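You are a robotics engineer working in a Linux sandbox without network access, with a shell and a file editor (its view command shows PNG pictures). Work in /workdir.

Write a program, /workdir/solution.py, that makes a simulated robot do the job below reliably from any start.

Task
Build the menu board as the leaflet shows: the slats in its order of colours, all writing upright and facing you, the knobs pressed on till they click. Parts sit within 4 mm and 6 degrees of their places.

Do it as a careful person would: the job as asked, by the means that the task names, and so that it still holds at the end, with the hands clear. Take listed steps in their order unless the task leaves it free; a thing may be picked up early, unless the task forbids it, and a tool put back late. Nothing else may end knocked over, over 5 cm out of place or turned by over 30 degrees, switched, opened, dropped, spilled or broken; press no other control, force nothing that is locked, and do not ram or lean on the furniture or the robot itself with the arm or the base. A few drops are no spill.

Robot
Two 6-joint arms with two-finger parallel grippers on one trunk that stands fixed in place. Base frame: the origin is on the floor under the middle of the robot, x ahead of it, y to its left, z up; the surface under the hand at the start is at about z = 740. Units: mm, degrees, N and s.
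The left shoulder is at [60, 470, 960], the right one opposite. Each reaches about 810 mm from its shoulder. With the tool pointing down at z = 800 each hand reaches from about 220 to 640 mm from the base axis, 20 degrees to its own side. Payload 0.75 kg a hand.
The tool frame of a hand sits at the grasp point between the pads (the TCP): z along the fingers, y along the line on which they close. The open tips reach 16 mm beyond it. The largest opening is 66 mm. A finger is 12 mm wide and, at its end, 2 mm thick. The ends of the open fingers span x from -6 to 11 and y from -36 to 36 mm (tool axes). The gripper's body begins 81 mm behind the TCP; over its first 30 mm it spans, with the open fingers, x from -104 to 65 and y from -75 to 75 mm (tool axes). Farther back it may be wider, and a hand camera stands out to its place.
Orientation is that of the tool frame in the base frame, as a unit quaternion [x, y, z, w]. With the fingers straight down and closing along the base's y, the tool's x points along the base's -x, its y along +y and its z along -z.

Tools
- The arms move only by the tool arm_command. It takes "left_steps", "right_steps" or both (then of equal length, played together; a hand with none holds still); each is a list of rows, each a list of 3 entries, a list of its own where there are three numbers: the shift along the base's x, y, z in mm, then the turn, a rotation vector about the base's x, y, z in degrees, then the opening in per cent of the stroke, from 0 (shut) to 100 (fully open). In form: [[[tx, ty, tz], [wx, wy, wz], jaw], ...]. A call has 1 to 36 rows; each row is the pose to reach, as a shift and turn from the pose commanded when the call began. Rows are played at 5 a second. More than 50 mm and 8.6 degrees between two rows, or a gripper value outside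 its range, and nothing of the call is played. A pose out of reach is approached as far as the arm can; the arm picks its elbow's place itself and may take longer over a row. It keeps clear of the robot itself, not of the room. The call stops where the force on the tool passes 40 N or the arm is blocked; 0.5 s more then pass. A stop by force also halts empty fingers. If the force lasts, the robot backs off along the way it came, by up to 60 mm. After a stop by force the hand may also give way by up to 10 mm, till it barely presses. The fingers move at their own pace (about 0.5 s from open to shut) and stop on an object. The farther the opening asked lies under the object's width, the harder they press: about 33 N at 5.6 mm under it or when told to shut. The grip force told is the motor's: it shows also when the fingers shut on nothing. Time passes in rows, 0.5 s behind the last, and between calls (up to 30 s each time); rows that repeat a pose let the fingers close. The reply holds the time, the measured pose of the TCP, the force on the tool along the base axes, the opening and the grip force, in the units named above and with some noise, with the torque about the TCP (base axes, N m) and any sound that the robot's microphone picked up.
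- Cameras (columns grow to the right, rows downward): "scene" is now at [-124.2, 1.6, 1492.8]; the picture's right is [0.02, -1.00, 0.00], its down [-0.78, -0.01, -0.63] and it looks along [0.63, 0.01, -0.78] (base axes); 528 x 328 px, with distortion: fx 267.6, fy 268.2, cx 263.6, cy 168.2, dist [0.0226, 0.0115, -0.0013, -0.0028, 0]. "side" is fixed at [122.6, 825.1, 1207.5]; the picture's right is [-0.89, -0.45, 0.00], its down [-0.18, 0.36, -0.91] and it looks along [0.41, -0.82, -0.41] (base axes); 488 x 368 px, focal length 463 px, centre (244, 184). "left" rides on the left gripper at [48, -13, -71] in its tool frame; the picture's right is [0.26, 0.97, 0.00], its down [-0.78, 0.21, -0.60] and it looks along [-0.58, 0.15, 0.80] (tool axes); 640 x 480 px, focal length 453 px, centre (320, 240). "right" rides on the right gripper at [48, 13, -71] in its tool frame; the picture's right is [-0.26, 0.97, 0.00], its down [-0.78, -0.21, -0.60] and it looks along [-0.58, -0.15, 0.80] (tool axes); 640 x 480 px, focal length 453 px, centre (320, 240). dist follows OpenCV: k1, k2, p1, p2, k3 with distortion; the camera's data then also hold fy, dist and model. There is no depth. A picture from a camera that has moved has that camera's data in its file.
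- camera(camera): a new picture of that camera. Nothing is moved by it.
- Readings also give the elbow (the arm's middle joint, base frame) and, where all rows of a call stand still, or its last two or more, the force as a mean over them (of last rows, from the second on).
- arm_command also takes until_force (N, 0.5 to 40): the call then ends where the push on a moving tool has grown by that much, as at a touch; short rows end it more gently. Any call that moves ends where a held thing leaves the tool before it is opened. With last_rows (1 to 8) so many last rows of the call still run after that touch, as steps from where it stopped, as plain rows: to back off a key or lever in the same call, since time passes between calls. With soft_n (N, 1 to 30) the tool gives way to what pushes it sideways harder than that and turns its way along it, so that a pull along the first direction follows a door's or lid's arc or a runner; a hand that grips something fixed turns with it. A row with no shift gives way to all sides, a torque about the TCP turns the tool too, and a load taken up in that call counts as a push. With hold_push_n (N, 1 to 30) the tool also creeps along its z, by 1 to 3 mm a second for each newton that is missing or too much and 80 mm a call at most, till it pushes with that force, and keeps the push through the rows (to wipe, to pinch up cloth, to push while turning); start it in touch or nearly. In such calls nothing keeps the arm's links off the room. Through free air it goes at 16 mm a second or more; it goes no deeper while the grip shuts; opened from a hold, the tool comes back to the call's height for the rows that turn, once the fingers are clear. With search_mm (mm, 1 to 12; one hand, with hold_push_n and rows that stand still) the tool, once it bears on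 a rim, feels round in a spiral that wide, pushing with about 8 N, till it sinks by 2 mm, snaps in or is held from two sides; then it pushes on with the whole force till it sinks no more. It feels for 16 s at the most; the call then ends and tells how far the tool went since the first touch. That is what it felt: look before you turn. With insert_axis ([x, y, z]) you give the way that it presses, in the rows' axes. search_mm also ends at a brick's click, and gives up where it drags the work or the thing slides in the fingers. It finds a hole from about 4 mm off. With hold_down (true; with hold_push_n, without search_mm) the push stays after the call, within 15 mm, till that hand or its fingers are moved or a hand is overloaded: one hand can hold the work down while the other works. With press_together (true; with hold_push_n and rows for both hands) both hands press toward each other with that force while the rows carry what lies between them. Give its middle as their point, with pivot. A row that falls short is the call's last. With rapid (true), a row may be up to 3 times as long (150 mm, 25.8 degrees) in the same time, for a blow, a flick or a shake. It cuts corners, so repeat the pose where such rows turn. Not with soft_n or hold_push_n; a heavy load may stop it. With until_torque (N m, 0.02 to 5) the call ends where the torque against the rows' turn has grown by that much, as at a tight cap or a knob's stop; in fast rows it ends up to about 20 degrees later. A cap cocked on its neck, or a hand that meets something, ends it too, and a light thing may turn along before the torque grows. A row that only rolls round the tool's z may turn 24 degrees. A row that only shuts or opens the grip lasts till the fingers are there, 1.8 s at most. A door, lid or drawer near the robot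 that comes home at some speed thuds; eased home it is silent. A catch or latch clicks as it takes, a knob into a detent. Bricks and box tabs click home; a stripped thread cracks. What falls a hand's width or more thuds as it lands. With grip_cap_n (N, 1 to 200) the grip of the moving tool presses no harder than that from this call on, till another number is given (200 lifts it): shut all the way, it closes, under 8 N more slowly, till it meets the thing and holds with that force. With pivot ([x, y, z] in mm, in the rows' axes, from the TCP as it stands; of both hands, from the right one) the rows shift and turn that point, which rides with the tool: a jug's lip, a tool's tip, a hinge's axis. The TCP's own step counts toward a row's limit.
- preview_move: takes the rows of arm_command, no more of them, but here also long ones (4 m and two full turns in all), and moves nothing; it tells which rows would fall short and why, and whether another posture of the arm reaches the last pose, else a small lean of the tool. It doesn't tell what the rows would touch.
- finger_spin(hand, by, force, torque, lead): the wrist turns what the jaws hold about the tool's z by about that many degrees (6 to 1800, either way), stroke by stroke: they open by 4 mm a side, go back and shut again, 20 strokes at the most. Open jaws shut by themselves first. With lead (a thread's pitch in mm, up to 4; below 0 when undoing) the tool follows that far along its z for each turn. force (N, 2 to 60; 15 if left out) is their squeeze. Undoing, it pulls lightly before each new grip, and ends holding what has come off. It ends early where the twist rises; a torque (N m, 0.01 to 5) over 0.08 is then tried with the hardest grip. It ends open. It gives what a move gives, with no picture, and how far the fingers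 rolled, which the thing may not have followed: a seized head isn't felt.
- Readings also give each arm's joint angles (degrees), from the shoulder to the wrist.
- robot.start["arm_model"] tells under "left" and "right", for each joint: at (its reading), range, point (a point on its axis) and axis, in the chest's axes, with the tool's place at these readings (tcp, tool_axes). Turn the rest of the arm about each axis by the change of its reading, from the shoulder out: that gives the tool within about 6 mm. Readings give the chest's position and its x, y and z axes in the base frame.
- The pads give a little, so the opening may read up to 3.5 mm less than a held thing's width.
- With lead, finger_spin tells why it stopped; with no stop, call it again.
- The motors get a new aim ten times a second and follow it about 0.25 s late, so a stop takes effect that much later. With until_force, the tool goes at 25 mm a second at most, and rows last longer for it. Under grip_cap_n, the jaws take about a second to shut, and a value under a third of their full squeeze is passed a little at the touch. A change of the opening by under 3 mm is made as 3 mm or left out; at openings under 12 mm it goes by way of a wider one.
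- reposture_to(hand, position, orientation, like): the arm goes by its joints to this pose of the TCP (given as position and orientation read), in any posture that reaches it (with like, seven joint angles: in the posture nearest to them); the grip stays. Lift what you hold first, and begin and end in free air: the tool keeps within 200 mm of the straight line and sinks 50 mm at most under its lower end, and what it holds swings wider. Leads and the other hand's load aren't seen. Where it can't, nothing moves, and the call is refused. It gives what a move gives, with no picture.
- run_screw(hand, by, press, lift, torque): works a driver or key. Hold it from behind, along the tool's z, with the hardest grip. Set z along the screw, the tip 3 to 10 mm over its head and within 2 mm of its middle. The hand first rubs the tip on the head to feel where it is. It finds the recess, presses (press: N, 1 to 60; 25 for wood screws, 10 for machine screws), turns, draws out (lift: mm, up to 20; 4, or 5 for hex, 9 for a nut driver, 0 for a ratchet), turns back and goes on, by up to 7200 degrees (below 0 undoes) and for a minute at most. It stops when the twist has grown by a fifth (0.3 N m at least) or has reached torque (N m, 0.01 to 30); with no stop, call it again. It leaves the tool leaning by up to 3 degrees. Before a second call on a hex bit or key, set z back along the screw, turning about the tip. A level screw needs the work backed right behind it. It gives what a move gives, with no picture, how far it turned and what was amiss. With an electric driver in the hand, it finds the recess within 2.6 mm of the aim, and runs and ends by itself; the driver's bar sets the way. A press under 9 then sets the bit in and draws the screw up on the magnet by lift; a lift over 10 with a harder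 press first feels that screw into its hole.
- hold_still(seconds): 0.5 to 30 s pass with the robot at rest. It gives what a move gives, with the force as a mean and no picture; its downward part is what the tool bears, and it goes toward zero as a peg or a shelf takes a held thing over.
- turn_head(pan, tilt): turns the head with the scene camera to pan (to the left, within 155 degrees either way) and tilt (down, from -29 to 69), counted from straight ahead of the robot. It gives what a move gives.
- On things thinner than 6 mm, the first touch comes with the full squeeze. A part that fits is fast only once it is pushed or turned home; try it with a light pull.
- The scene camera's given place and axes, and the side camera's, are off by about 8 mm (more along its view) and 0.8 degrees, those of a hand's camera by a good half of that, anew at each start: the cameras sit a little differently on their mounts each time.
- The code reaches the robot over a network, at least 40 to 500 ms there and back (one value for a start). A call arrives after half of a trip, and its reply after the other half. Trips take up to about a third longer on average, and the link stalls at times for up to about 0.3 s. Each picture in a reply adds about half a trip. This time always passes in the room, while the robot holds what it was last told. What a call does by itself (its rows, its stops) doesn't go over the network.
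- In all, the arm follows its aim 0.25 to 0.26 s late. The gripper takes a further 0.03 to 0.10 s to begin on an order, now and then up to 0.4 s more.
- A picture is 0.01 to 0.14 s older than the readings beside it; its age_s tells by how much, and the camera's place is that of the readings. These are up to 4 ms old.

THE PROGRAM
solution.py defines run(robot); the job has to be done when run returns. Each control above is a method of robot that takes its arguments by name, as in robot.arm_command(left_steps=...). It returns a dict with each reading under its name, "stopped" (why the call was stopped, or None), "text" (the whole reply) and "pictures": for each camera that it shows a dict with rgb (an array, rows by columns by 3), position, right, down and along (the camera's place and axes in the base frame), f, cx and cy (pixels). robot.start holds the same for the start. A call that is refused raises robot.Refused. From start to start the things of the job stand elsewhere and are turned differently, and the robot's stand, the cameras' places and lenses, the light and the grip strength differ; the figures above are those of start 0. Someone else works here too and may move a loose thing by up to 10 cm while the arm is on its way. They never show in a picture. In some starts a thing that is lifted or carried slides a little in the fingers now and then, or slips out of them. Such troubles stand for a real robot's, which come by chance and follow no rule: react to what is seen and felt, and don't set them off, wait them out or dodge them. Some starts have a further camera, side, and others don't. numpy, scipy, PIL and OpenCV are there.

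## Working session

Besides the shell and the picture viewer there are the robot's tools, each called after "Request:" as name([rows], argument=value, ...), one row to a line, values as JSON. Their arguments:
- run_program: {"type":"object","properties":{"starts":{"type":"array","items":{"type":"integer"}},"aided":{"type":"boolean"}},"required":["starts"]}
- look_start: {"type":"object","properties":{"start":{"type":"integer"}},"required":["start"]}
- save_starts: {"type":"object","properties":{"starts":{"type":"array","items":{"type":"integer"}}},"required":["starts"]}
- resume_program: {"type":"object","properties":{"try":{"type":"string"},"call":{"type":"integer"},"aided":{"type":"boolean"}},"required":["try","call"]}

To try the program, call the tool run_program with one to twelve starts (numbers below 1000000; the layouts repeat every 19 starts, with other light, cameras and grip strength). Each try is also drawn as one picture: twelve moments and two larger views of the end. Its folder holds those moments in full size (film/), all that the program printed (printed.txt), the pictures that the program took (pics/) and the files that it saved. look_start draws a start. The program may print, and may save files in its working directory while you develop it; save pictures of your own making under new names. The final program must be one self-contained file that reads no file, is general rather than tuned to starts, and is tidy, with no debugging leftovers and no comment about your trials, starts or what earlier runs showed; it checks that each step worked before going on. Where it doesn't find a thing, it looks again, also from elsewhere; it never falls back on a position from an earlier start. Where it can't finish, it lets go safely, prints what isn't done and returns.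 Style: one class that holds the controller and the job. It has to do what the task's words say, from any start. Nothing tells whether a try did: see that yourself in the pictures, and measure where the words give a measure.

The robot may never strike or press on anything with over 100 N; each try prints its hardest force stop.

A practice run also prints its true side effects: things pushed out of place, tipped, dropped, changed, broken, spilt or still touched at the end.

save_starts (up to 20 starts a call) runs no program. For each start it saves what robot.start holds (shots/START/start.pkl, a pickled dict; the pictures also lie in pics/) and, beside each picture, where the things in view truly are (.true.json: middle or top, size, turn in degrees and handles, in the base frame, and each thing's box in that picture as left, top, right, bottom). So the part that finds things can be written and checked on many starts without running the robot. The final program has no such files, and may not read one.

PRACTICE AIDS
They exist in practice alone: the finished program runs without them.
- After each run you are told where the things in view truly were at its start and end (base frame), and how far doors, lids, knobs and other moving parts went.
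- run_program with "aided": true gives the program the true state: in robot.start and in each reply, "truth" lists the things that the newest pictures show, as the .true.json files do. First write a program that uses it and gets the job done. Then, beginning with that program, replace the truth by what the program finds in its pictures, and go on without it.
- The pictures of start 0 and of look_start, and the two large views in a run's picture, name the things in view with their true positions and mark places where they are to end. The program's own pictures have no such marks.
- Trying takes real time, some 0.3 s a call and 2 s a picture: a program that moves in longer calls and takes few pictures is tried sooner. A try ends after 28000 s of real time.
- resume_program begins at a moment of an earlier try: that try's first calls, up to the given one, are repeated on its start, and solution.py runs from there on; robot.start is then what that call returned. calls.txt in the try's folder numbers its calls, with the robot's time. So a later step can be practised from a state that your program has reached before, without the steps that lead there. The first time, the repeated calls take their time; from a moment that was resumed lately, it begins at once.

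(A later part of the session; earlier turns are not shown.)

```bash
cd /workdir; cat src/d_move.py; sed -n 1,200p src/a_geo.py
```

```text
    # ------------------------------------------------------------ planning

    def other(self, hand):
        return self.left if hand is self.right else self.right

    def joints(self, hand, T):
        """The joint readings at which the tool truly is at the frames T."""
        error, wander = self.x[hand.arm.slot], self.x[hand.tool.slot]
        q = inverse(inv(self.where(hand.base)) @ T @ inv(frame(wander[:3], rot(wander[3:]))), error[12:])
        true = q - error[:6] - error[6:12] * weight_levers(q)
        true[q[:, 2] < CROOK + 0.05, 2] = 0
        return true

    def arm_balls(self, hand, q, gap=None):
        """Balls round the gripper, the forearm and the upper arm, for joint readings (n, 6)."""
        error, base = self.x[hand.arm.slot], self.where(hand.base)
        tool, points, _ = forward(q + error[:6] + error[6:12] * weight_levers(q + error[:6]), error[12:])
        shoulder, elbow, wrist = np.moveaxis(apply(base, points[:, 1:4]), 1, 0)
        links = np.concatenate([np.linspace(shoulder, elbow, 6, axis=1), np.linspace(elbow, wrist, 9, axis=1)], 1)
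        gripper = carried(base @ tool, gripper_balls(hand.gap if gap is None else gap, hand.side))
        return np.concatenate([gripper, np.pad(links, ((0, 0), (0, 0), (0, 1)), constant_values=42)], 1)

    def room_at(self, centres, things, radii=0.0):
        """How far (at most 60 mm) balls are from the nearest of the things."""
        gaps = np.full(len(centres), 60.0) + radii
        for thing in things:
            local, corners = apply(inv(self.where(thing)), centres), corners_of(thing.solids)
            near = np.flatnonzero(np.maximum(corners[0] - local, local - corners[-1]).max(1) < gaps)
            for body in thing.solids if len(near) else ():
                outside = np.abs(local[near] - body.middle) - body.half
                gaps[near] = np.minimum(gaps[near], np.linalg.norm(np.maximum(outside, 0), axis=1) + np.minimum(outside.max(1), 0))
        return gaps - radii

    def room_round(self, thing, frames):
        """How far the thing would be from all others at each of these frames."""
        points = apply(frames, np.vstack([points_of(thing.solids), skin(thing.solids, 200)[0]]))
        return self.room_at(points.reshape(-1, 3), [other for other in self.things if other is not thing]).reshape(points.shape[:-1]).min(-1)

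    def clearance(self, hand, q, gap=None, ignore=(), laden=True, alone=False):
        """The room in mm (at most 60) that is left round the arm and its load, for joint readings (n, 6)."""
        balls = self.arm_balls(hand, q, gap)
        outlying, forearm = balls[:, balls[0, :, 3] < 30, None], balls[:, None, -9:-2, :3]
        room = np.minimum(60, 5 * (np.linalg.norm(outlying[..., :3] - forearm, axis=-1) - outlying[..., 3] - 31).min((1, 2)))
        if hand.load and laden:
            error = self.x[hand.arm.slot]
            tool = self.where(hand.base) @ forward(q + error[:6] + error[6:12] * weight_levers(q + error[:6]), error[12:])[0]
            balls = np.concatenate([carried(tool @ inv(self.where(hand.tool)) @ self.where(hand.load), thing_balls(hand.load.solids)), balls], 1)
        centres, radii = balls[:, :-15, :3], balls[0, :-15, 3]
        stand = (np.abs(centres - self.STAND.middle) - self.STAND.half).max(-1)
        blind = len(hand.visited) < 2 or any(post not in self.things for post in self.posts)  # then it keeps above the tallest part
        room = np.minimum(room, (np.minimum(stand, np.minimum(centres[..., 2] - TABLE - 210 * blind, centres[..., 1] - self.WALL)) - radii).min(1))
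        room = np.minimum(room, balls[:, -15:-9, 1].min(1) - self.WALL - 80)  # the upper arm is crooked
        centres, radii = balls[..., :3].reshape(-1, 3), balls[..., 3].ravel()
        gaps = self.room_at(centres, [thing for thing in self.things if thing is not hand.load and thing not in ignore], radii)
        if not alone:
            theirs = self.arm_balls(self.other(hand), self.other(hand).q[None])[0]
            theirs, big = theirs[theirs[:, 3] > 7], radii > 7
            gaps[big] = np.minimum(gaps[big], (cdist(centres[big], theirs[:, :3]) - theirs[:, 3]).min(1) - radii[big] - 35)
        return np.minimum(room, gaps.reshape(len(q), -1).min(1))

    STAND, WALL = box((-300, 175), (-700, 700), (0, 840), PLAIN), -635.0

    def route(self, hand, goal, margin):
        """Joint readings on a free way to `goal`. Near its ends the way may be as narrow as they are."""
        ends = np.array([hand.q, goal])
        narrow = self.clearance(hand, ends) - 2
        if narrow[1] < -2:
            raise Failed(f"the {hand.name} arm has no room where it should go")

        def free(q):
            away = cdist(q * SWEEP, ends * SWEEP)
            least = np.maximum(narrow + 0.12 * away, np.minimum(narrow + 0.4 * away, 0)).min(1)
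            return (self.clearance(hand, q) >= np.minimum(least, margin)) & ((slack(q) > 0) | (away.min(1) < 60))

        def line(a, b):
            return np.linspace(a, b, int(np.linalg.norm((b - a) * SWEEP) / 16) + 2)

        if free(line(*ends)).all():
            return line(*ends)[1:]
        tools = hand.shoulder @ forward(ends)[0]
        for count in (60, 250):
            raised = [inverse(inv(hand.shoulder) @ frame(height * Z) @ tools) for height in (25, 50, 90, 150, 220)]
            scattered = ends[0] + self.random.uniform(-0.1, 1.1, (count, 1)) * (ends[1] - ends[0]) + self.random.normal(
                (0, -0.25, 0, 0, 0, 0), np.array([0.2, 0.25, 0.3, 0.25, 0.3, 0.3]) * (count / 60) ** 0.4, (count, 6))
            nodes = np.vstack(raised + [scattered])
            nodes = np.vstack([ends, nodes[free(nodes)]])
            cost, checked = cdist(nodes * SWEEP, nodes * SWEEP) ** 1.05 + 15, {}
            while len(checked) < 2 * count:
                distance, before = dijkstra(cost, indices=0, return_predecessors=True)
                if np.isinf(distance[1]):
                    break
                way = [1]
                while way[0]:
                    way.insert(0, before[way[0]])
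                for a, b in zip(way, way[1:]):
                    if (a, b) not in checked:
                        checked[a, b] = free(line(nodes[a], nodes[b])).all()
                    if not checked[a, b]:
                        cost[a, b] = cost[b, a] = 0
                        break
                else:
                    return np.vstack([line(nodes[a], nodes[b])[1:] for a, b in zip(way, way[1:])])
        raise Failed(f"the {hand.name} arm finds no free way")

    def viewpoints(self, hand, points, distance, margin, low, facing):
        """Joint readings from which the hand's camera sees the points well, best first: unlike its last ones, and on the side `facing`."""
        n = 5000
        bearing, rise = self.random.uniform(-np.pi, np.pi, n), np.arcsin(self.random.uniform(np.sin(low * DEG), 1, n))
        R = rot(np.outer(bearing, Z)) @ rot(np.outer(np.pi / 2 + rise, Y)) @ rot(np.outer(self.random.uniform(-np.pi, np.pi, n), Z))
        far = distance * self.random.uniform(0.9, 1.4, n)
        cameras = frame(points.mean(0) - far[:, None] * (R @ (0, -0.2, 0.98)), R)
        mount = inv(self.where(hand.tool)) @ self.where(hand.camera)
        q = self.joints(hand, cameras @ inv(mount))
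        q, cameras, far = (value[(slack(q) > 4 * DEG) & (q[:, 4] > 25 * DEG)] for value in (q, cameras, far))
        local = apply(inv(cameras), points)
        fingers = carried(inv(mount), gripper_balls(hand.gap, hand.side))
        shown = (np.abs(local[..., :2]) < local[..., 2:] * (0.64, 0.47)).all(-1) & ~behind_balls(0 * Z, local, fingers[fingers[:, 2] > 25] + (0, 0, 0, 1))
        cost = 0.5 * far / distance + np.linalg.norm((q - hand.q) * SWEEP, axis=1) / 4000 + 2.5 * cameras[:, :3, 2] @ facing
        for earlier in hand.visited[-5:]:
            cost += np.exp(-np.linalg.norm(q - earlier, axis=1) ** 2 / (45 * DEG) ** 2)
        best = np.argsort(cost - 2 * shown.mean(1))[:150]
        best = best[self.clearance(hand, q[best]) > margin][:50] if len(best) else best
        placed = self.placed(self.things)
        theirs = self.arm_balls(self.other(hand), self.other(hand).q[None])[0]
        for k in best:
            eye = cameras[k, :3, 3]
            shown[k] &= (cast(eye, points - eye, placed)[0] > 1 - 25 / far[k]) & ~behind_balls(eye, points, theirs, 0 if facing.any() else 100)
        return q[sorted((k for k in best if shown[k].any()), key=lambda k: cost[k] - 2 * shown[k].mean())]

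    # ------------------------------------------------------------ moving

    def take_reading(self, reply):
        self.reading = reply
        self.heard += "".join(sound for sound in ("snap", "click") if sound in reply["text"])
        for hand in self.hands:
            self.moved_to(hand, self.read_joints(hand))
            hand.gap = reply[hand.name + "_finger_gap"]

    def send(self, hand, frames, **options):
        """Plays commanded tool frames, one to a row."""
        rows = [hand.command]
        for T in frames:
            distance, angle = apart(rows[-1], T)
            rows += list(between(rows[-1], T, np.linspace(0, 1, int(max(distance / 45, angle / (8 * DEG))) + 2)[1:]))
        for first in range(1, len(rows), 36):
            steps = [[(T - hand.command)[:3, 3].tolist(), (rotvec(T[:3, :3] @ hand.command[:3, :3].T) / DEG).tolist(), hand.jaw]
                     for T in rows[first:first + 36]]
            self.take_reading(self.robot.arm_command(**{hand.name + "_steps": steps}, **options))
            hand.command = rows[first + len(steps) - 1]
            if self.reading["stopped"] or "out of reach" in self.reading["text"]:
                hand.command = self.read_pose(hand)
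                raise Failed(f"the {hand.name} arm was stopped: {self.reading['stopped'] or 'it fell short'}")

    def take_command(self, hand):
        """Draws the hand up and in a little by a move to a stated pose, so that its commanded pose is known."""
        hand.command = now = self.read_pose(hand)
        inward = (hand.shoulder - now)[:3, 3] * (1, 1, 0)
        for share in (0, 0.04, 0.1):
            T = frame(20 * Z + share * inward) @ now
            with contextlib.suppress(self.robot.Refused):
                self.take_reading(self.robot.reposture_to(hand=hand.name, position=T[:3, 3].tolist(), like=list(self.reading[hand.name + "_joint angles"]),
                                                          orientation=Rotation.from_matrix(T[:3, :3]).as_quat().tolist()))
                hand.command = T
                return

    def drag_terms(self, q, way):
        """Each joint trails its command by an offset, by friction against its way, and by its sag."""
        return np.stack([np.ones(6), way, weight_levers(q[None])[0]], 1)

    def follow(self, hand, path, learn=True):
        """Moves through the joint readings `path`, commanding each joint ahead by what it trails."""
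        commands, last, driven = [], hand.q, np.zeros(6, bool)
        for q in path:
            moving = np.abs(q - last) > 0.07 * DEG
            hand.way, last, driven = np.where(moving, np.sign(q - last), hand.way), np.where(moving, q, last), driven | moving
            commands.append(last + (self.drag_terms(q, hand.way) * hand.drag).sum(1))
        self.send(hand, hand.shoulder @ forward(np.array(commands + commands[-1:]))[0])
        for j, terms in enumerate(self.drag_terms(hand.q, hand.way) if learn else ()):
            doubt = hand.drag_doubt[j]
            doubt += np.diag(np.square([0.05, 0.02, 0.02]))
            gain = doubt @ terms / (terms @ doubt @ terms + (0.15 if driven[j] else 0.4) ** 2)
            hand.drag[j] += gain * np.clip(last[j] - hand.q[j], -2 * DEG, 2 * DEG)
            doubt -= np.outer(gain, terms @ doubt)

    def inch(self, hand, point, shift, yaw=0.0):
        """Shifts a point that rides on the tool a little. The elbow and the wrist move the finest, and will do for a tool that points down."""
        _, points, axes = (value[0] for value in forward(hand.q[None] + self.x[hand.arm.slot][:6]))
        motion, n = np.c_[np.cross(axes, point - apply(self.where(hand.base), points)), axes[:, ::-1]], 4 if axes[5, 2] < -0.45 else 6
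        change = np.r_[np.zeros(6 - n), np.linalg.solve(motion[-n:, :n].T, np.r_[shift, yaw, 0, 0][:n])]
        way = np.where(np.abs(change) > 0.04 * DEG, np.sign(change), hand.way) * (np.arange(6) >= 6 - n)
        q = inverse(inv(hand.shoulder) @ hand.command[None]) + change + (way - hand.way) * hand.drag[:, 1] * (1, 1, 0.7, 0.7, 0.7, 0.7)
        hand.way = way
        self.send(hand, hand.shoulder @ forward(q)[0])

    def travel(self, hand, goal, margin=22):
        path = self.route(hand, goal, margin)
        self.follow(hand, path[(len(path) - 1) % 3::3])

    def glide(self, hand, T, step=12, **options):
        """Moves the tool straight to where it truly is at T."""
        now = self.where(hand.tool)
        distance, angle = apart(now, T)
        path = self.joints(hand, between(now, T, np.linspace(0, 1, int(max(distance, 200 * angle) / step) + 2)[1:]))
        if slack(path).min() < -3 * DEG:
            raise Failed(f"the {hand.name} arm can't reach")
        self.follow(hand, path, **options)

    def set_gap(self, hand, gap, **options):
        hand.jaw = float(np.clip(gap / 0.66, 0, 100))
        self.send(hand, [hand.command] * 4, **options)

"""Builds the menu board: foot, three posts, four pairs of slats, top rail and three knobs.

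The parts' known shapes are fitted to the outlines in the pictures. One Kalman filter holds the parts' places together
with the errors of both arms and of the cameras, so every picture also calibrates the robot. Moves are planned against
these estimates and corrected for the joints' friction. Lengths are in mm, angles in radians unless a name says otherwise.
"""
import collections
import contextlib
import itertools
from types import SimpleNamespace

import cv2
import numpy as np
from scipy.sparse.csgraph import dijkstra
from scipy.spatial import ConvexHull
from scipy.spatial.distance import cdist
from scipy.spatial.transform import Rotation

DEG = np.pi / 180
X, Y, Z = np.eye(3)
TABLE = 740.0
WOOD, YELLOW, BLUE, RED, GREEN, TINTED, DARK, PLAIN = range(8)
COLOURS = {YELLOW: "yellow", BLUE: "blue", RED: "red", GREEN: "green"}
HOLES = (-124.0, 45.0, 124.0)
SLOTS = (-90.0, -30.0, 30.0, 90.0)
PADS, TIPS = (3.0, 0.0, 10.0), (3.6, 0.0, 17.5)  # the middle of the pads and of the fingertips in the tool frame
STANDS = {"foot": 15, "rail": 13, "knob": 13, "leaflet": 39}
HOVER = collections.defaultdict(lambda: 55, post=85)  # from how high a hand comes down on a thing
BOTTOM = {"post": -93, "dish": -16, "price": -16, "rail": -13, "knob": -13}
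BANDS = [[(x, -0.1, z - 0.16 * (x + 213)) for x in range(-228, -197, 3)] for z in (-8.2, 0.8, 9.8, 18.8)]  # the slats in the leaflet's last drawing
RIM = {"post": 15, "dish": 144, "price": 144, "rail": 181, "knob": 181}  # where a part first meets its seat, over the foot's middle


class Record(SimpleNamespace):
    """Named values, compared by identity."""
    __eq__, __hash__ = object.__eq__, object.__hash__


class Failed(Exception):
    """A step did not work."""


# ---------------------------------------------------------------- frames

def rot(vector):
    return Rotation.from_rotvec(vector).as_matrix()


def rotvec(R):
    return Rotation.from_matrix(R).as_rotvec()


def frame(p=(0, 0, 0), R=np.eye(3)):
    """Homogeneous frame(s); p and R may be stacks."""
    p = np.asarray(p, float)
    T = np.zeros(np.broadcast_shapes(p.shape[:-1], R.shape[:-2]) + (4, 4))
    T[..., :3, :3], T[..., :3, 3], T[..., 3, 3] = R, p, 1
    return T


def turn(axis, angle):
    return frame(R=rot(np.multiply.outer(angle, axis)))


def inv(T):
    R = np.swapaxes(T[..., :3, :3], -1, -2)
    return frame(-(R @ T[..., :3, 3:])[..., 0], R)


def apply(T, points):
    return np.asarray(points, float) @ np.swapaxes(T[..., :3, :3], -1, -2) + T[..., None, :3, 3]


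def adjoint(T):
    """Takes a small shift and turn in T's own axes to a twist about the base origin."""
    R = T[:3, :3]
    return np.block([[R, np.cross(T[:3, 3], R.T).T], [np.zeros((3, 3)), R]])


def apart(A, B):
    """Distance and angle between two frames."""
    return np.linalg.norm(A[:3, 3] - B[:3, 3]), np.linalg.norm(rotvec(A[:3, :3] @ B[:3, :3].T))


def level(T):
    """The frame at T with the room's axes."""
    return frame(T[:3, 3])


def between(A, B, share):
    """Frames on the straight way from A to B."""
    share = np.asarray(share, float)[:, None]
    return frame(A[:3, 3] + share * (B - A)[:3, 3], rot(share * rotvec(B[:3, :3] @ A[:3, :3].T)) @ A[:3, :3])


def heading(T):
    return np.arctan2(T[1, 0], T[0, 0])


def wrap(angle):
    return (angle + np.pi) % (2 * np.pi) - np.pi


def spread(shift, degrees):
    """Standard deviations of a pose along and about its own axes."""
    return np.r_[np.broadcast_to(shift, 3), np.broadcast_to(degrees, 3) * DEG]


# ---------------------------------------------------------------- shapes

def solid(points, paint):
    points = np.array(points, float)
    hull = ConvexHull(points)
    faces = hull.equations
    edges = [(*np.delete(hull.simplices[f], k), f, g) for f, near in enumerate(hull.neighbors)
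             for k, g in enumerate(near) if g > f and faces[f, :3] @ faces[g, :3] < 0.99999]
    middle = (points.min(0) + points.max(0)) / 2
    return Record(points=points, faces=faces, triangles=points[hull.simplices], edges=np.array(edges), planes=np.unique(faces.round(6), axis=0),
                  paint=paint, middle=middle, half=points.max(0) - middle, radius=np.linalg.norm(points - middle, axis=1).max())


def box(x, y, z, paint, bevel=0.0):
    corners = np.array(list(itertools.product(x, y, z)), float)
    if bevel:
        inward = np.sign(corners.mean(0) - corners) * bevel
        corners = np.vstack([corners + inward * axes for axes in 1 - np.eye(3)])
    return solid(corners, paint)


def round_solid(profile, paint, x=0.0):
    angles = np.arange(16) * np.pi / 8
    return solid([(x + r * np.cos(a), r * np.sin(a), z) for r, z in profile for a in angles], paint)


def shape(kind, paint=None):
    """The convex solids of a thing in its own frame: x along its length, z up, the writing towards -y."""
    if kind == "foot":
        return [box((-150, 150), (-45, 45), (-15, 15), WOOD, 1.5)] + [box((x - 6.7, x + 6.7), (-9.5, 9.5), (15, 15.05), DARK) for x in HOLES]
    if kind == "rail":
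        return [box((-140, 140), (-14, 14), (-13, 13), WOOD, 0.4)] + [round_solid([(5.2, 13), (5.2, 13.05)], DARK, x) for x in HOLES]
    if kind == "post":
        cheek = ((12, -73), (12, 55.8), (5.5, 55.8), (3.75, 49.8), (3.75, -73))
        return [solid([(x, side * y, z) for x in (-12, 12) for y, z in cheek], WOOD) for side in (-1, 1)] + [
            box((-5.5, 5.5), (-3.75, 3.75), (-73, 55.8), WOOD), round_solid([(4, 55.8), (4, 91), (2.5, 93)], WOOD),
            box((-6, 6), (-9, 9), (-93, -73), WOOD)]
    if kind == "knob":
        return [round_solid([(10.35, -13), (10.35, -2.7)], DARK), round_solid([(10.35, -2.7), (11.25, 3.2), (9.4, 10), (3, 12.6)], DARK)]
    if kind in ("dish", "price"):
        half = 77.5 if kind == "dish" else 32.5
        return [box((-half, half), (-3, 3), (-16, 16), paint)]
    if kind == "leaflet":
        drawings = (itertools.product((-90.7, 90.7), (-27.8, 27.8)), ((-242.3, 35.5), (-160.3, 23.8), (-162.7, -17.2), (-241.7, -7.2)),
                    ((-250, -19.8), (-249.7, -12.8), (-242, -6.5), (-154, -16.8), (-154.3, -24.5), (-164.7, -34.5)))
        return [box((-314, 106), (0, 120), (-45.5, 251.5), PLAIN)] + [solid([(x, y, z) for x, z in corners for y in (-0.05, 0)], WOOD) for corners in drawings]
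    if kind == "post rack":
        return [box((-28, 28), (-110, 110), (0, 26), WOOD)]
    width = (-54.2, 54.2) if kind == "dish rack" else (-22.5, 22.5)
    return [box(width, (-115, 115), (0, 5), paint)] + [box(width, (y - 11.65, y + 11.65), (5, 15.2), paint) for y in SLOTS]


def points_of(solids):
    return np.vstack([body.points for body in solids])


def corners_of(solids):
    points = points_of(solids)
    return np.array(list(itertools.product(*zip(points.min(0), points.max(0)))))


def skin(solids, count):
    """About so many points that are spread evenly over the outside of a thing, and their normals."""
    triangles, normals = np.vstack([body.triangles for body in solids]), np.vstack([body.faces[:, :3] for body in solids])
    areas = np.linalg.norm(np.cross(triangles[:, 1] - triangles[:, 0], triangles[:, 2] - triangles[:, 0]), axis=1).cumsum()
    k = np.searchsorted(areas, (np.arange(count) + 0.5) / count * areas[-1])
    shares = np.diff(np.sort(np.outer(np.arange(count), (0.7549, 0.5698)) % 1), prepend=0, append=1)
    points, normals = np.einsum("nk,nkc->nc", shares, triangles[k]), normals[k]
    inner = np.any([((points + 8 * normals) @ body.planes[:, :3].T + body.planes[:, 3] < 0).all(1) for body in solids], axis=0)
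    return points[~inner], normals[~inner]


def misfit(solids, A, B):
    """How far a thing at A is from filling the room that it does at B."""
    return cdist(apply(A, points_of(solids)), apply(B, points_of(solids))).min(1).max()


def settled(solids, T):
    """The frame of a thing at T once its lowest side lies on the table."""
    up = T[:3, np.abs(T[2, :3]).argmax()]
    R = rot(np.cross(up, Z) * np.sign(up[2]) / np.sinc(np.arccos(min(abs(up[2]), 1)) / np.pi)) @ T[:3, :3]
    return frame((*T[:2, 3], TABLE - (points_of(solids) @ R[2]).min()), R)


def standing(kind):
    """A thing's frame when it stands on a spot of the table."""
    return frame(STANDS.get(kind, 0) * Z) @ turn(X, -30 * DEG * (kind == "leaflet"))


def fan(point, turns, leans):
    """Frames at a point that look down, turned about the vertical and leant about their y (degrees)."""
    return np.array([frame(point, rot(a * DEG * Z) @ rot((180 + lean) * DEG * Y)) for a in turns for lean in leans])
```

```bash
cd /workdir; cat dev/harness.py; cat dev/e12.py; cat dev/res.sh; cat dev/ed.py; cat dev/build.py; ls -d runs/* 2>/dev/null | tail -30; ls
```

```text
# ================================================================= development harness
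import json, pickle, time, sys, os
LOG = open('log.txt', 'w') if __name__ != 'offline' else sys.stdout
say = print
def print(*a, **k):
    say(*a, **k, file=LOG); LOG.flush()
import types
sys.modules['sol'] = types.ModuleType('sol'); sys.modules['sol'].Record = Record; Record.__module__ = 'sol'
np.set_printoptions(precision=2, suppress=True, linewidth=200)


SPY = [None]; VERBOSE = False
class Spy:
    def __init__(self, robot):
        SPY[0] = self
        self._r = robot; self.start = robot.start; self.Refused = robot.Refused; self.n = 0; self.truth = {}; self.last = robot.start

    def __getattr__(self, name):
        f = getattr(self._r, name)
        def call(**k):
            self.n += 1
            r = f(**k)
            if name != 'camera': self.last = r
            if r.get('truth') is not None and name == 'camera': self.truth = r['truth']
            extra = [l for l in r['text'].split('\n') if not l.startswith(('t:', 'left_', 'right_', 'chest', 'head pan', 'truth')) and l.strip() and 'allow a turn' not in l and 'every row is' not in l and 'stops so far' not in l]
            if extra and name != 'camera': print('   [%d %s]' % (self.n, name), ' | '.join(extra)[:400])
            return r
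        return call


def overlay(m, view, name):
    im = cv2.resize(np.uint8(view.rgb[:, :, ::-1]), None, fx=1 if view.hand else 2, fy=1 if view.hand else 2, interpolation=cv2.INTER_CUBIC)
    k = 1 if view.hand else 2
    things = m.things + view.fingers
    e = m.expected_edges(view, things, m.x)
    if len(e.owner):
        px = project(view, e.points)[0]; off = edge_offsets(view, e, px, np.full(len(px), 3.))
        for p, o in zip(px, off):
            q = ((p + .5) * k - .5) * 16
            cv2.circle(im, (int(q[0]), int(q[1])), 18, (0, 0, 255) if np.isnan(o) else (0, 255, 0) if abs(o) < 1.2 else (255, 0, 255), -1, cv2.LINE_AA, 4)
    cv2.imwrite(name + '.jpg', im)


def from_truth(m, things):
    by = {}
    for t in things: by.setdefault(t['name'], []).append(t)
    T = lambda t: frame(t['centre'], rot(t['yaw'] * DEG * Z))
    flat = spread((3, 3, 0.1), (0.05, 0.05, 1.5))
    m.foot = m.add('foot', None, T(by['menu board foot'][0]), flat); m.rail = m.add('rail', None, T(by['top rail'][0]), flat)
    m.knobs = [m.add('knob', None, T(t), flat) for t in by['post knob']]
    m.posts = [m.add('post', None, T(t), flat) for t in by['grooved post']]
    m.slats = {(n, c): m.add(n, None, T(t), spread((3, 3, 0.2), (0.7, 0.1, 1.5)), c) for n in ('dish', 'price') for t, c in zip(by[n + ' slat'], (YELLOW, BLUE, RED, GREEN))}
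    for n, k in (('dish rack', 'dish slat'), ('price rack', 'price slat'), ('post rack', 'grooved post')):
        c = np.mean([t['centre'] for t in by[k]], 0); c[2] = 740
        m.add(n, None, frame(c, rot(by[k][0]['yaw'] * DEG * Z)), flat)


def show(T):
    return '%s yaw %.1f tilt %.1f' % (T[:3, 3].round(1), heading(T) / DEG, np.arccos(np.clip(T[2, 2], -1, 1)) / DEG)



def checkpoint(m, name):
    d = {k: v for k, v in vars(m).items() if k != 'robot'}
    d['reading'] = {k: v for k, v in d['reading'].items() if k != 'pictures'}
    pickle.dump((m.robot.n, d), open('ck_%s.pkl' % name, 'wb'))


def restore(r, path, cls=None):
    m = (cls or MenuBoard).__new__(cls or MenuBoard); r.n, d = pickle.load(open('/workdir/runs/' + path, 'rb')); vars(m).update(d); m.robot = r
    if not hasattr(m, 'fitted'): m.fitted = []; m.heard = ''; m.front = min(apply(m.where(t), corners_of(t.solids))[:, 0].min() for t in m.things)
    if not hasattr(m, 'parts'):
        m.parts = [*m.posts, *m.slats, m.rail, *m.knobs]
        for t in set(m.things + m.parts): t.fallen = False; t.read = True; t.solids = shape(t.kind, t.paint)
    if not hasattr(m, 'shifted'): m.shifted = collections.Counter()
    if not hasattr(m, 'pressed'):
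        m.pressed = {}; m.setbacks = 0
        for h in m.hands: h.plan = None
    return m


def corners(m, t):
    p = np.vstack([b.points for b in t.solids]); return apply(m.where(t), np.array(list(itertools.product(*zip(p.min(0), p.max(0))))))


def look(m, h, tag=''):
    v = m.picture(h); m.study(v); overlay(m, v, 'v%03d%s' % (m.robot.n, tag))
    print('  look', m.robot.n, h.name if h else 'scene', tag, [(t.kind, int(v.matched[t][0]), int(v.matched[t][1])) for t in m.things if v.matched.get(t, (0, 0))[1] > 9 and (not m.saw(v, t) or t.parent)])
    return v


def true_of(m, name, near=None):
    ts = [t for t in m.robot.truth if t['name'] == name]
    if near is not None: ts = sorted(ts, key=lambda t: np.linalg.norm(np.subtract(t['centre'], near)))[:1]
    return [(t['centre'], t['yaw'], t['tilt']) for t in ts]


def calibrate(m, n=6):
    for h in m.hands:
        T = frame(m.read_pose(h)[:3, 3] + 20 * Z, m.read_pose(h)[:3, :3])
        m.take_reading(m.robot.reposture_to(hand=h.name, position=T[:3, 3].tolist(), orientation=Rotation.from_matrix(T[:3, :3]).as_quat().tolist())); h.command = T
        v = m.picture(h); m.match(v, [h.tool])
    for h in m.hands: m.travel(h, PARKED, 40)
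    for h in m.hands:
        seen = []
        near = [t for t in m.things if t.kind in (('dish rack', 'foot', 'rail') if h is m.left else ('price rack', 'post rack', 'foot'))]
        for i in range(n):
            Q = m.viewpoints(h, corners(m, near[i % 3]), 330 if i < 3 else 250, 50 if i < 3 else 30, seen, 45)
            m.travel(h, Q[0], 45 if i < 3 else 25); seen.append(Q[0])
            v = m.picture(h)
            if i < 2: m.match(v, [h.tool])
            m.study(v)
        m.travel(h, PARKED)


NAMES={'foot':'menu board foot','rail':'top rail','knob':'post knob','post':'grooved post','dish':'dish slat','price':'price slat'}
def truth(m, t):
    T = m.where(t); c = [x for x in m.robot.truth if x['name'] == NAMES.get(t.kind)]
    if not c: return '(no truth)'
    c = min(c, key=lambda x: np.linalg.norm(x['centre'] - T[:3, 3])); return 'true %s yaw %.0f tilt %.0f' % (np.array(c['centre']), c['yaw'], c['tilt'])
def wrap_method(name):
    def deco(f):
        old = getattr(MenuBoard, name); setattr(MenuBoard, name, lambda m, *a, **k: f(old, m, *a, **k))
    return deco
def instrument():
    @wrap_method('study')
    def _(old, m, v):
        old(m, v)
        if not hasattr(v, 'done'): v.done = 1
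        overlay(m, v, 'v%04d' % m.robot.n)
        bad = ' '.join('!%s:%d/%d' % (t.kind, *v.matched[t][:2]) for t in m.things if v.matched.get(t, (0, 0))[1] > 14 and not m.saw(v, t))
        if bad: print('    look', m.robot.n, v.hand.name if v.hand else 'scene', bad)
        return v
    @wrap_method('feel_way')
    def _(old, m, h, goal, entry, aside):
        n = m.robot.n; ok = old(m, h, goal, entry, aside); b = frame(BOTTOM[h.load.kind] * Z)
        print('   feel', m.robot.n, ok, 'steps', m.robot.n - n, aside, (inv(goal @ b) @ m.where(h.load) @ b)[:3, 3] - (0, 0, entry), m.reading[h.name + '_ft_force']); return ok
    @wrap_method('check_load')
    def _(old, m, h):
        t = h.load; a = inv(m.where(h.tool)) @ m.where(t); v = old(m, h); d = frame(np.negative(PADS)) @ inv(m.where(h.tool)) @ m.where(t) @ inv(a) @ frame(PADS)
        if np.linalg.norm(d[:3, 3]) > 1.5 or np.linalg.norm(rotvec(d[:3, :3])) > 2 * DEG: print('   SLID', m.robot.n, t.kind, d[:3, 3], rotvec(d[:3, :3]) / DEG, 'gap', h.gap)
        if not m.saw(v, t): print('   UNSEEN', m.robot.n, t.kind)
        return v
    def step(old, m, p):
        t = p.thing if isinstance(p, Record) else m.foot
        print('DRAG' if t is m.foot else 'FIT' if p.base is m.foot else 'ASIDE', t.kind, 'call', m.robot.n, 't %.0f' % m.reading['t'], *((p.hand.name, 'cost %.0f low %.0f' % (p.cost, p.low), 'grip', show(p.grip)) if hasattr(p, 'hand') else ()))
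        try: old(m, p)
        finally: print('   est', show(m.where(t)), truth(m, t), '| foot', show(m.where(m.foot)), truth(m, m.foot))
    @wrap_method('inch')
    def _(old, m, h, point, shift, yaw=0.):
        local = apply(inv(m.where(h.tool)), [point]); q = h.q; c = inverse(inv(h.shoulder) @ h.command[None])[0]; old(m, h, point, shift, yaw)
        p = h.plan; rim = (m.where(p.base) @ p.place @ frame(BOTTOM[p.thing.kind] * Z))[:3, 3] + p.entry * Z
        print('      inch', h.name, p.thing.kind, 'at', point - rim, 'want', np.array(shift), 'got', apply(m.where(h.tool), local)[0] - point, 'dcmd', (inverse(inv(h.shoulder) @ h.command[None])[0] - c) / DEG, 'dq', (h.q - q) / DEG, 'lag', (c - q) / DEG, 'f', m.reading[h.name + '_ft_force'])
    for name in ('carry', 'drag'): wrap_method(name)(step)
    @wrap_method('fetch')
    def _(old, m, p):
        print('FETCH call', m.robot.n, p.hand.name, p.shift, show(p.grip), 'skew %.0f' % (np.arcsin(p.grip[2, 1]) / DEG))
        try: old(m, p)
        finally: print('   est', show(m.where(m.rail)), truth(m, m.rail))
    @wrap_method('rake')
    def _(old, m, p):
        print('RAKE call', m.robot.n, p.hand.name, p.shift, show(m.where(p.thing) @ p.tool), 'from', show(m.where(p.thing))); old(m, p)
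    @wrap_method('press')
    def _(old, m, t):
        print('PRESS call', m.robot.n); return old(m, t)
    @wrap_method('advance')
    def _(old, m):
        checkpoint(m, '%04d' % m.robot.n); return old(m)
    @wrap_method('recover')
    def _(old, m):
        checkpoint(m, '%04dr' % m.robot.n); print('RECOVER call', m.robot.n); old(m)
    global print
    plain = print
    def print(*a, **k):
        plain(*a, **k)
        if a and str(a[0]) == 'Trouble:': say('@%d' % SPY[0].n, str(a[1]).replace('; the commanded pose is now the measured one', '')[:110])
def report(m):
    say('END fitted', len(m.fitted), 'pressed', list(m.pressed.values()), 'calls', m.robot.n); checkpoint(m, 'end'); m.robot.camera(camera='scene')
def drops(which, seed=0):
    """Lets go of parts on their way to the foot: which(m, thing) says whether."""
    rng = np.random.default_rng(seed)
    @wrap_method('travel')
    def _(old, m, h, goal, margin=22):
        t = h.load
        if not hasattr(m, 'dropped'): m.dropped = []
        if t and margin == 15 and h.plan.base is m.foot and t not in m.dropped and which(m, t):
            m.dropped.append(t); path = m.route(h, goal, margin); path = path[(len(path) - 1) % 3::3]; k = rng.integers(1, len(path) + 1)
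            m.follow(h, path[:k]); say('@%d DROP %s at %s' % (m.robot.n, t.kind, m.where(t)[:3, 3].round()))
            m.set_gap(h, h.gap + 12); m.set_gap(h, 0); raise Failed('dropped on purpose')
        return old(m, h, goal, margin)
    @wrap_method('adopt')
    def _(old, m, t, *a):
        old(m, t, *a); T = m.where(t)
        print('ADOPT call', m.robot.n, t.kind, show(T), 'up', T[2, :3], 'on', t.parent and t.parent.kind, truth(m, t))


class Enough(BaseException): pass
def cap(n):
    @wrap_method('take_reading')
    def _(old, m, r):
        old(m, r)
        if m.robot.n > n: raise Enough()
def early_drops(which, seed=0):
    """Lets go of parts just after they have been lifted."""
    rng = np.random.default_rng(seed)
    @wrap_method('rise')
    def _(old, m, h, height, up=Z):
        t = h.load
        if not hasattr(m, 'dropped'): m.dropped = []
        if t and height == 45 and h.plan.base is m.foot and t not in m.dropped and which(m, t):
            m.dropped.append(t); old(m, h, 38); m.glide(h, frame((*rng.normal(0, 4, 2), 5)) @ m.where(h.tool), learn=False)
            say('@%d DROP %s at %s' % (m.robot.n, t.kind, m.where(t)[:3, 3].round()))
            m.set_gap(h, h.gap + 8); m.set_gap(h, 0); raise Failed('dropped on purpose')
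        return old(m, h, height, up)
def run(robot):
    instrument();m=MenuBoard(Spy(robot));m.build();report(m)
#!/bin/bash
# res.sh 027_start0/ck_0560.pkl [r] [drop condition] [seed] [stop after n fitted] [cap calls] : builds a program that resumes from a checkpoint
cat > /tmp/e_res.py <<F
def run(robot):
    instrument();drops(lambda m,t: ${3:-False}, ${4:-0});m=restore(Spy(robot),'$1');m.dropped=[]
    cap(m.robot.n+${6:-110})
    @wrap_method('begin_next')
    def _(old,m):
        if len(m.fitted)>=${5:-99}: raise Enough()
        old(m)
    try:
        if '$2'=='r':
            try: m.recover()
            except Failed as e: say('recover failed',e)
        m.build()
    except Enough: pass
    m.robot.n=0
    report(m)
F
python3 /workdir/dev/build.py /tmp/e_res.py
A,B,C,D,E,F=['/workdir/src/'+x for x in('a_geo.py','b_est.py','c_find.py','d_move.py','e_hand.py','f_foot.py')]
H='/workdir/dev/harness.py'
def sub(path, old, new):
    s=open(path).read(); assert s.count(old)==1,(path,old,s.count(old))
    open(path,'w').write(s.replace(old,new))
def between_(path, a, b, new):
    s=open(path).read(); i=s.index(a); j=s.index(b,i) if b else len(s)
    open(path,'w').write(s[:i]+new+s[j:])
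L='/workdir/src/e_lost.py'
import sys,glob,re
parts=sorted(glob.glob('/workdir/src/[a-y]_*.py'))
s=''.join(open(p).read() for p in parts)
if len(sys.argv)>1: s+=open('/workdir/dev/harness.py').read()+open(sys.argv[1]).read()
else:
    s=re.sub(r'(?m)^ +print\("(GUESS|FALLEN|READ|READ post|COLOURS|ORDER| +GONE| +press| +drag| +way)".*\n','',s)+open('/workdir/src/z_run.py').read()
s=s.replace('\n\n\n    # ---','\n\n    # ---')
compile(s,'solution.py','exec')
open('/workdir/solution.py','w').write(s)
print(len(s.split('\n')),'lines')
runs/039_start61
runs/039_start62
runs/039_start63
runs/039_start64
runs/039_start65
runs/039_start66
runs/040_start61
runs/040_start64
runs/040_start66
runs/041_start64
runs/042_start64
runs/043_start64
runs/044_start67
runs/044_start68
runs/044_start69
runs/044_start70
runs/045_start68
runs/046_start68
runs/047_start68
runs/048_start67
runs/049_start71
runs/049_start72
runs/049_start73
runs/049_start74
runs/049_start75
runs/049_start76
runs/049_start77
runs/049_start78
runs/049_start79
runs/049_start80
dev
pics
runs
shots
solution.py
src
start0
```

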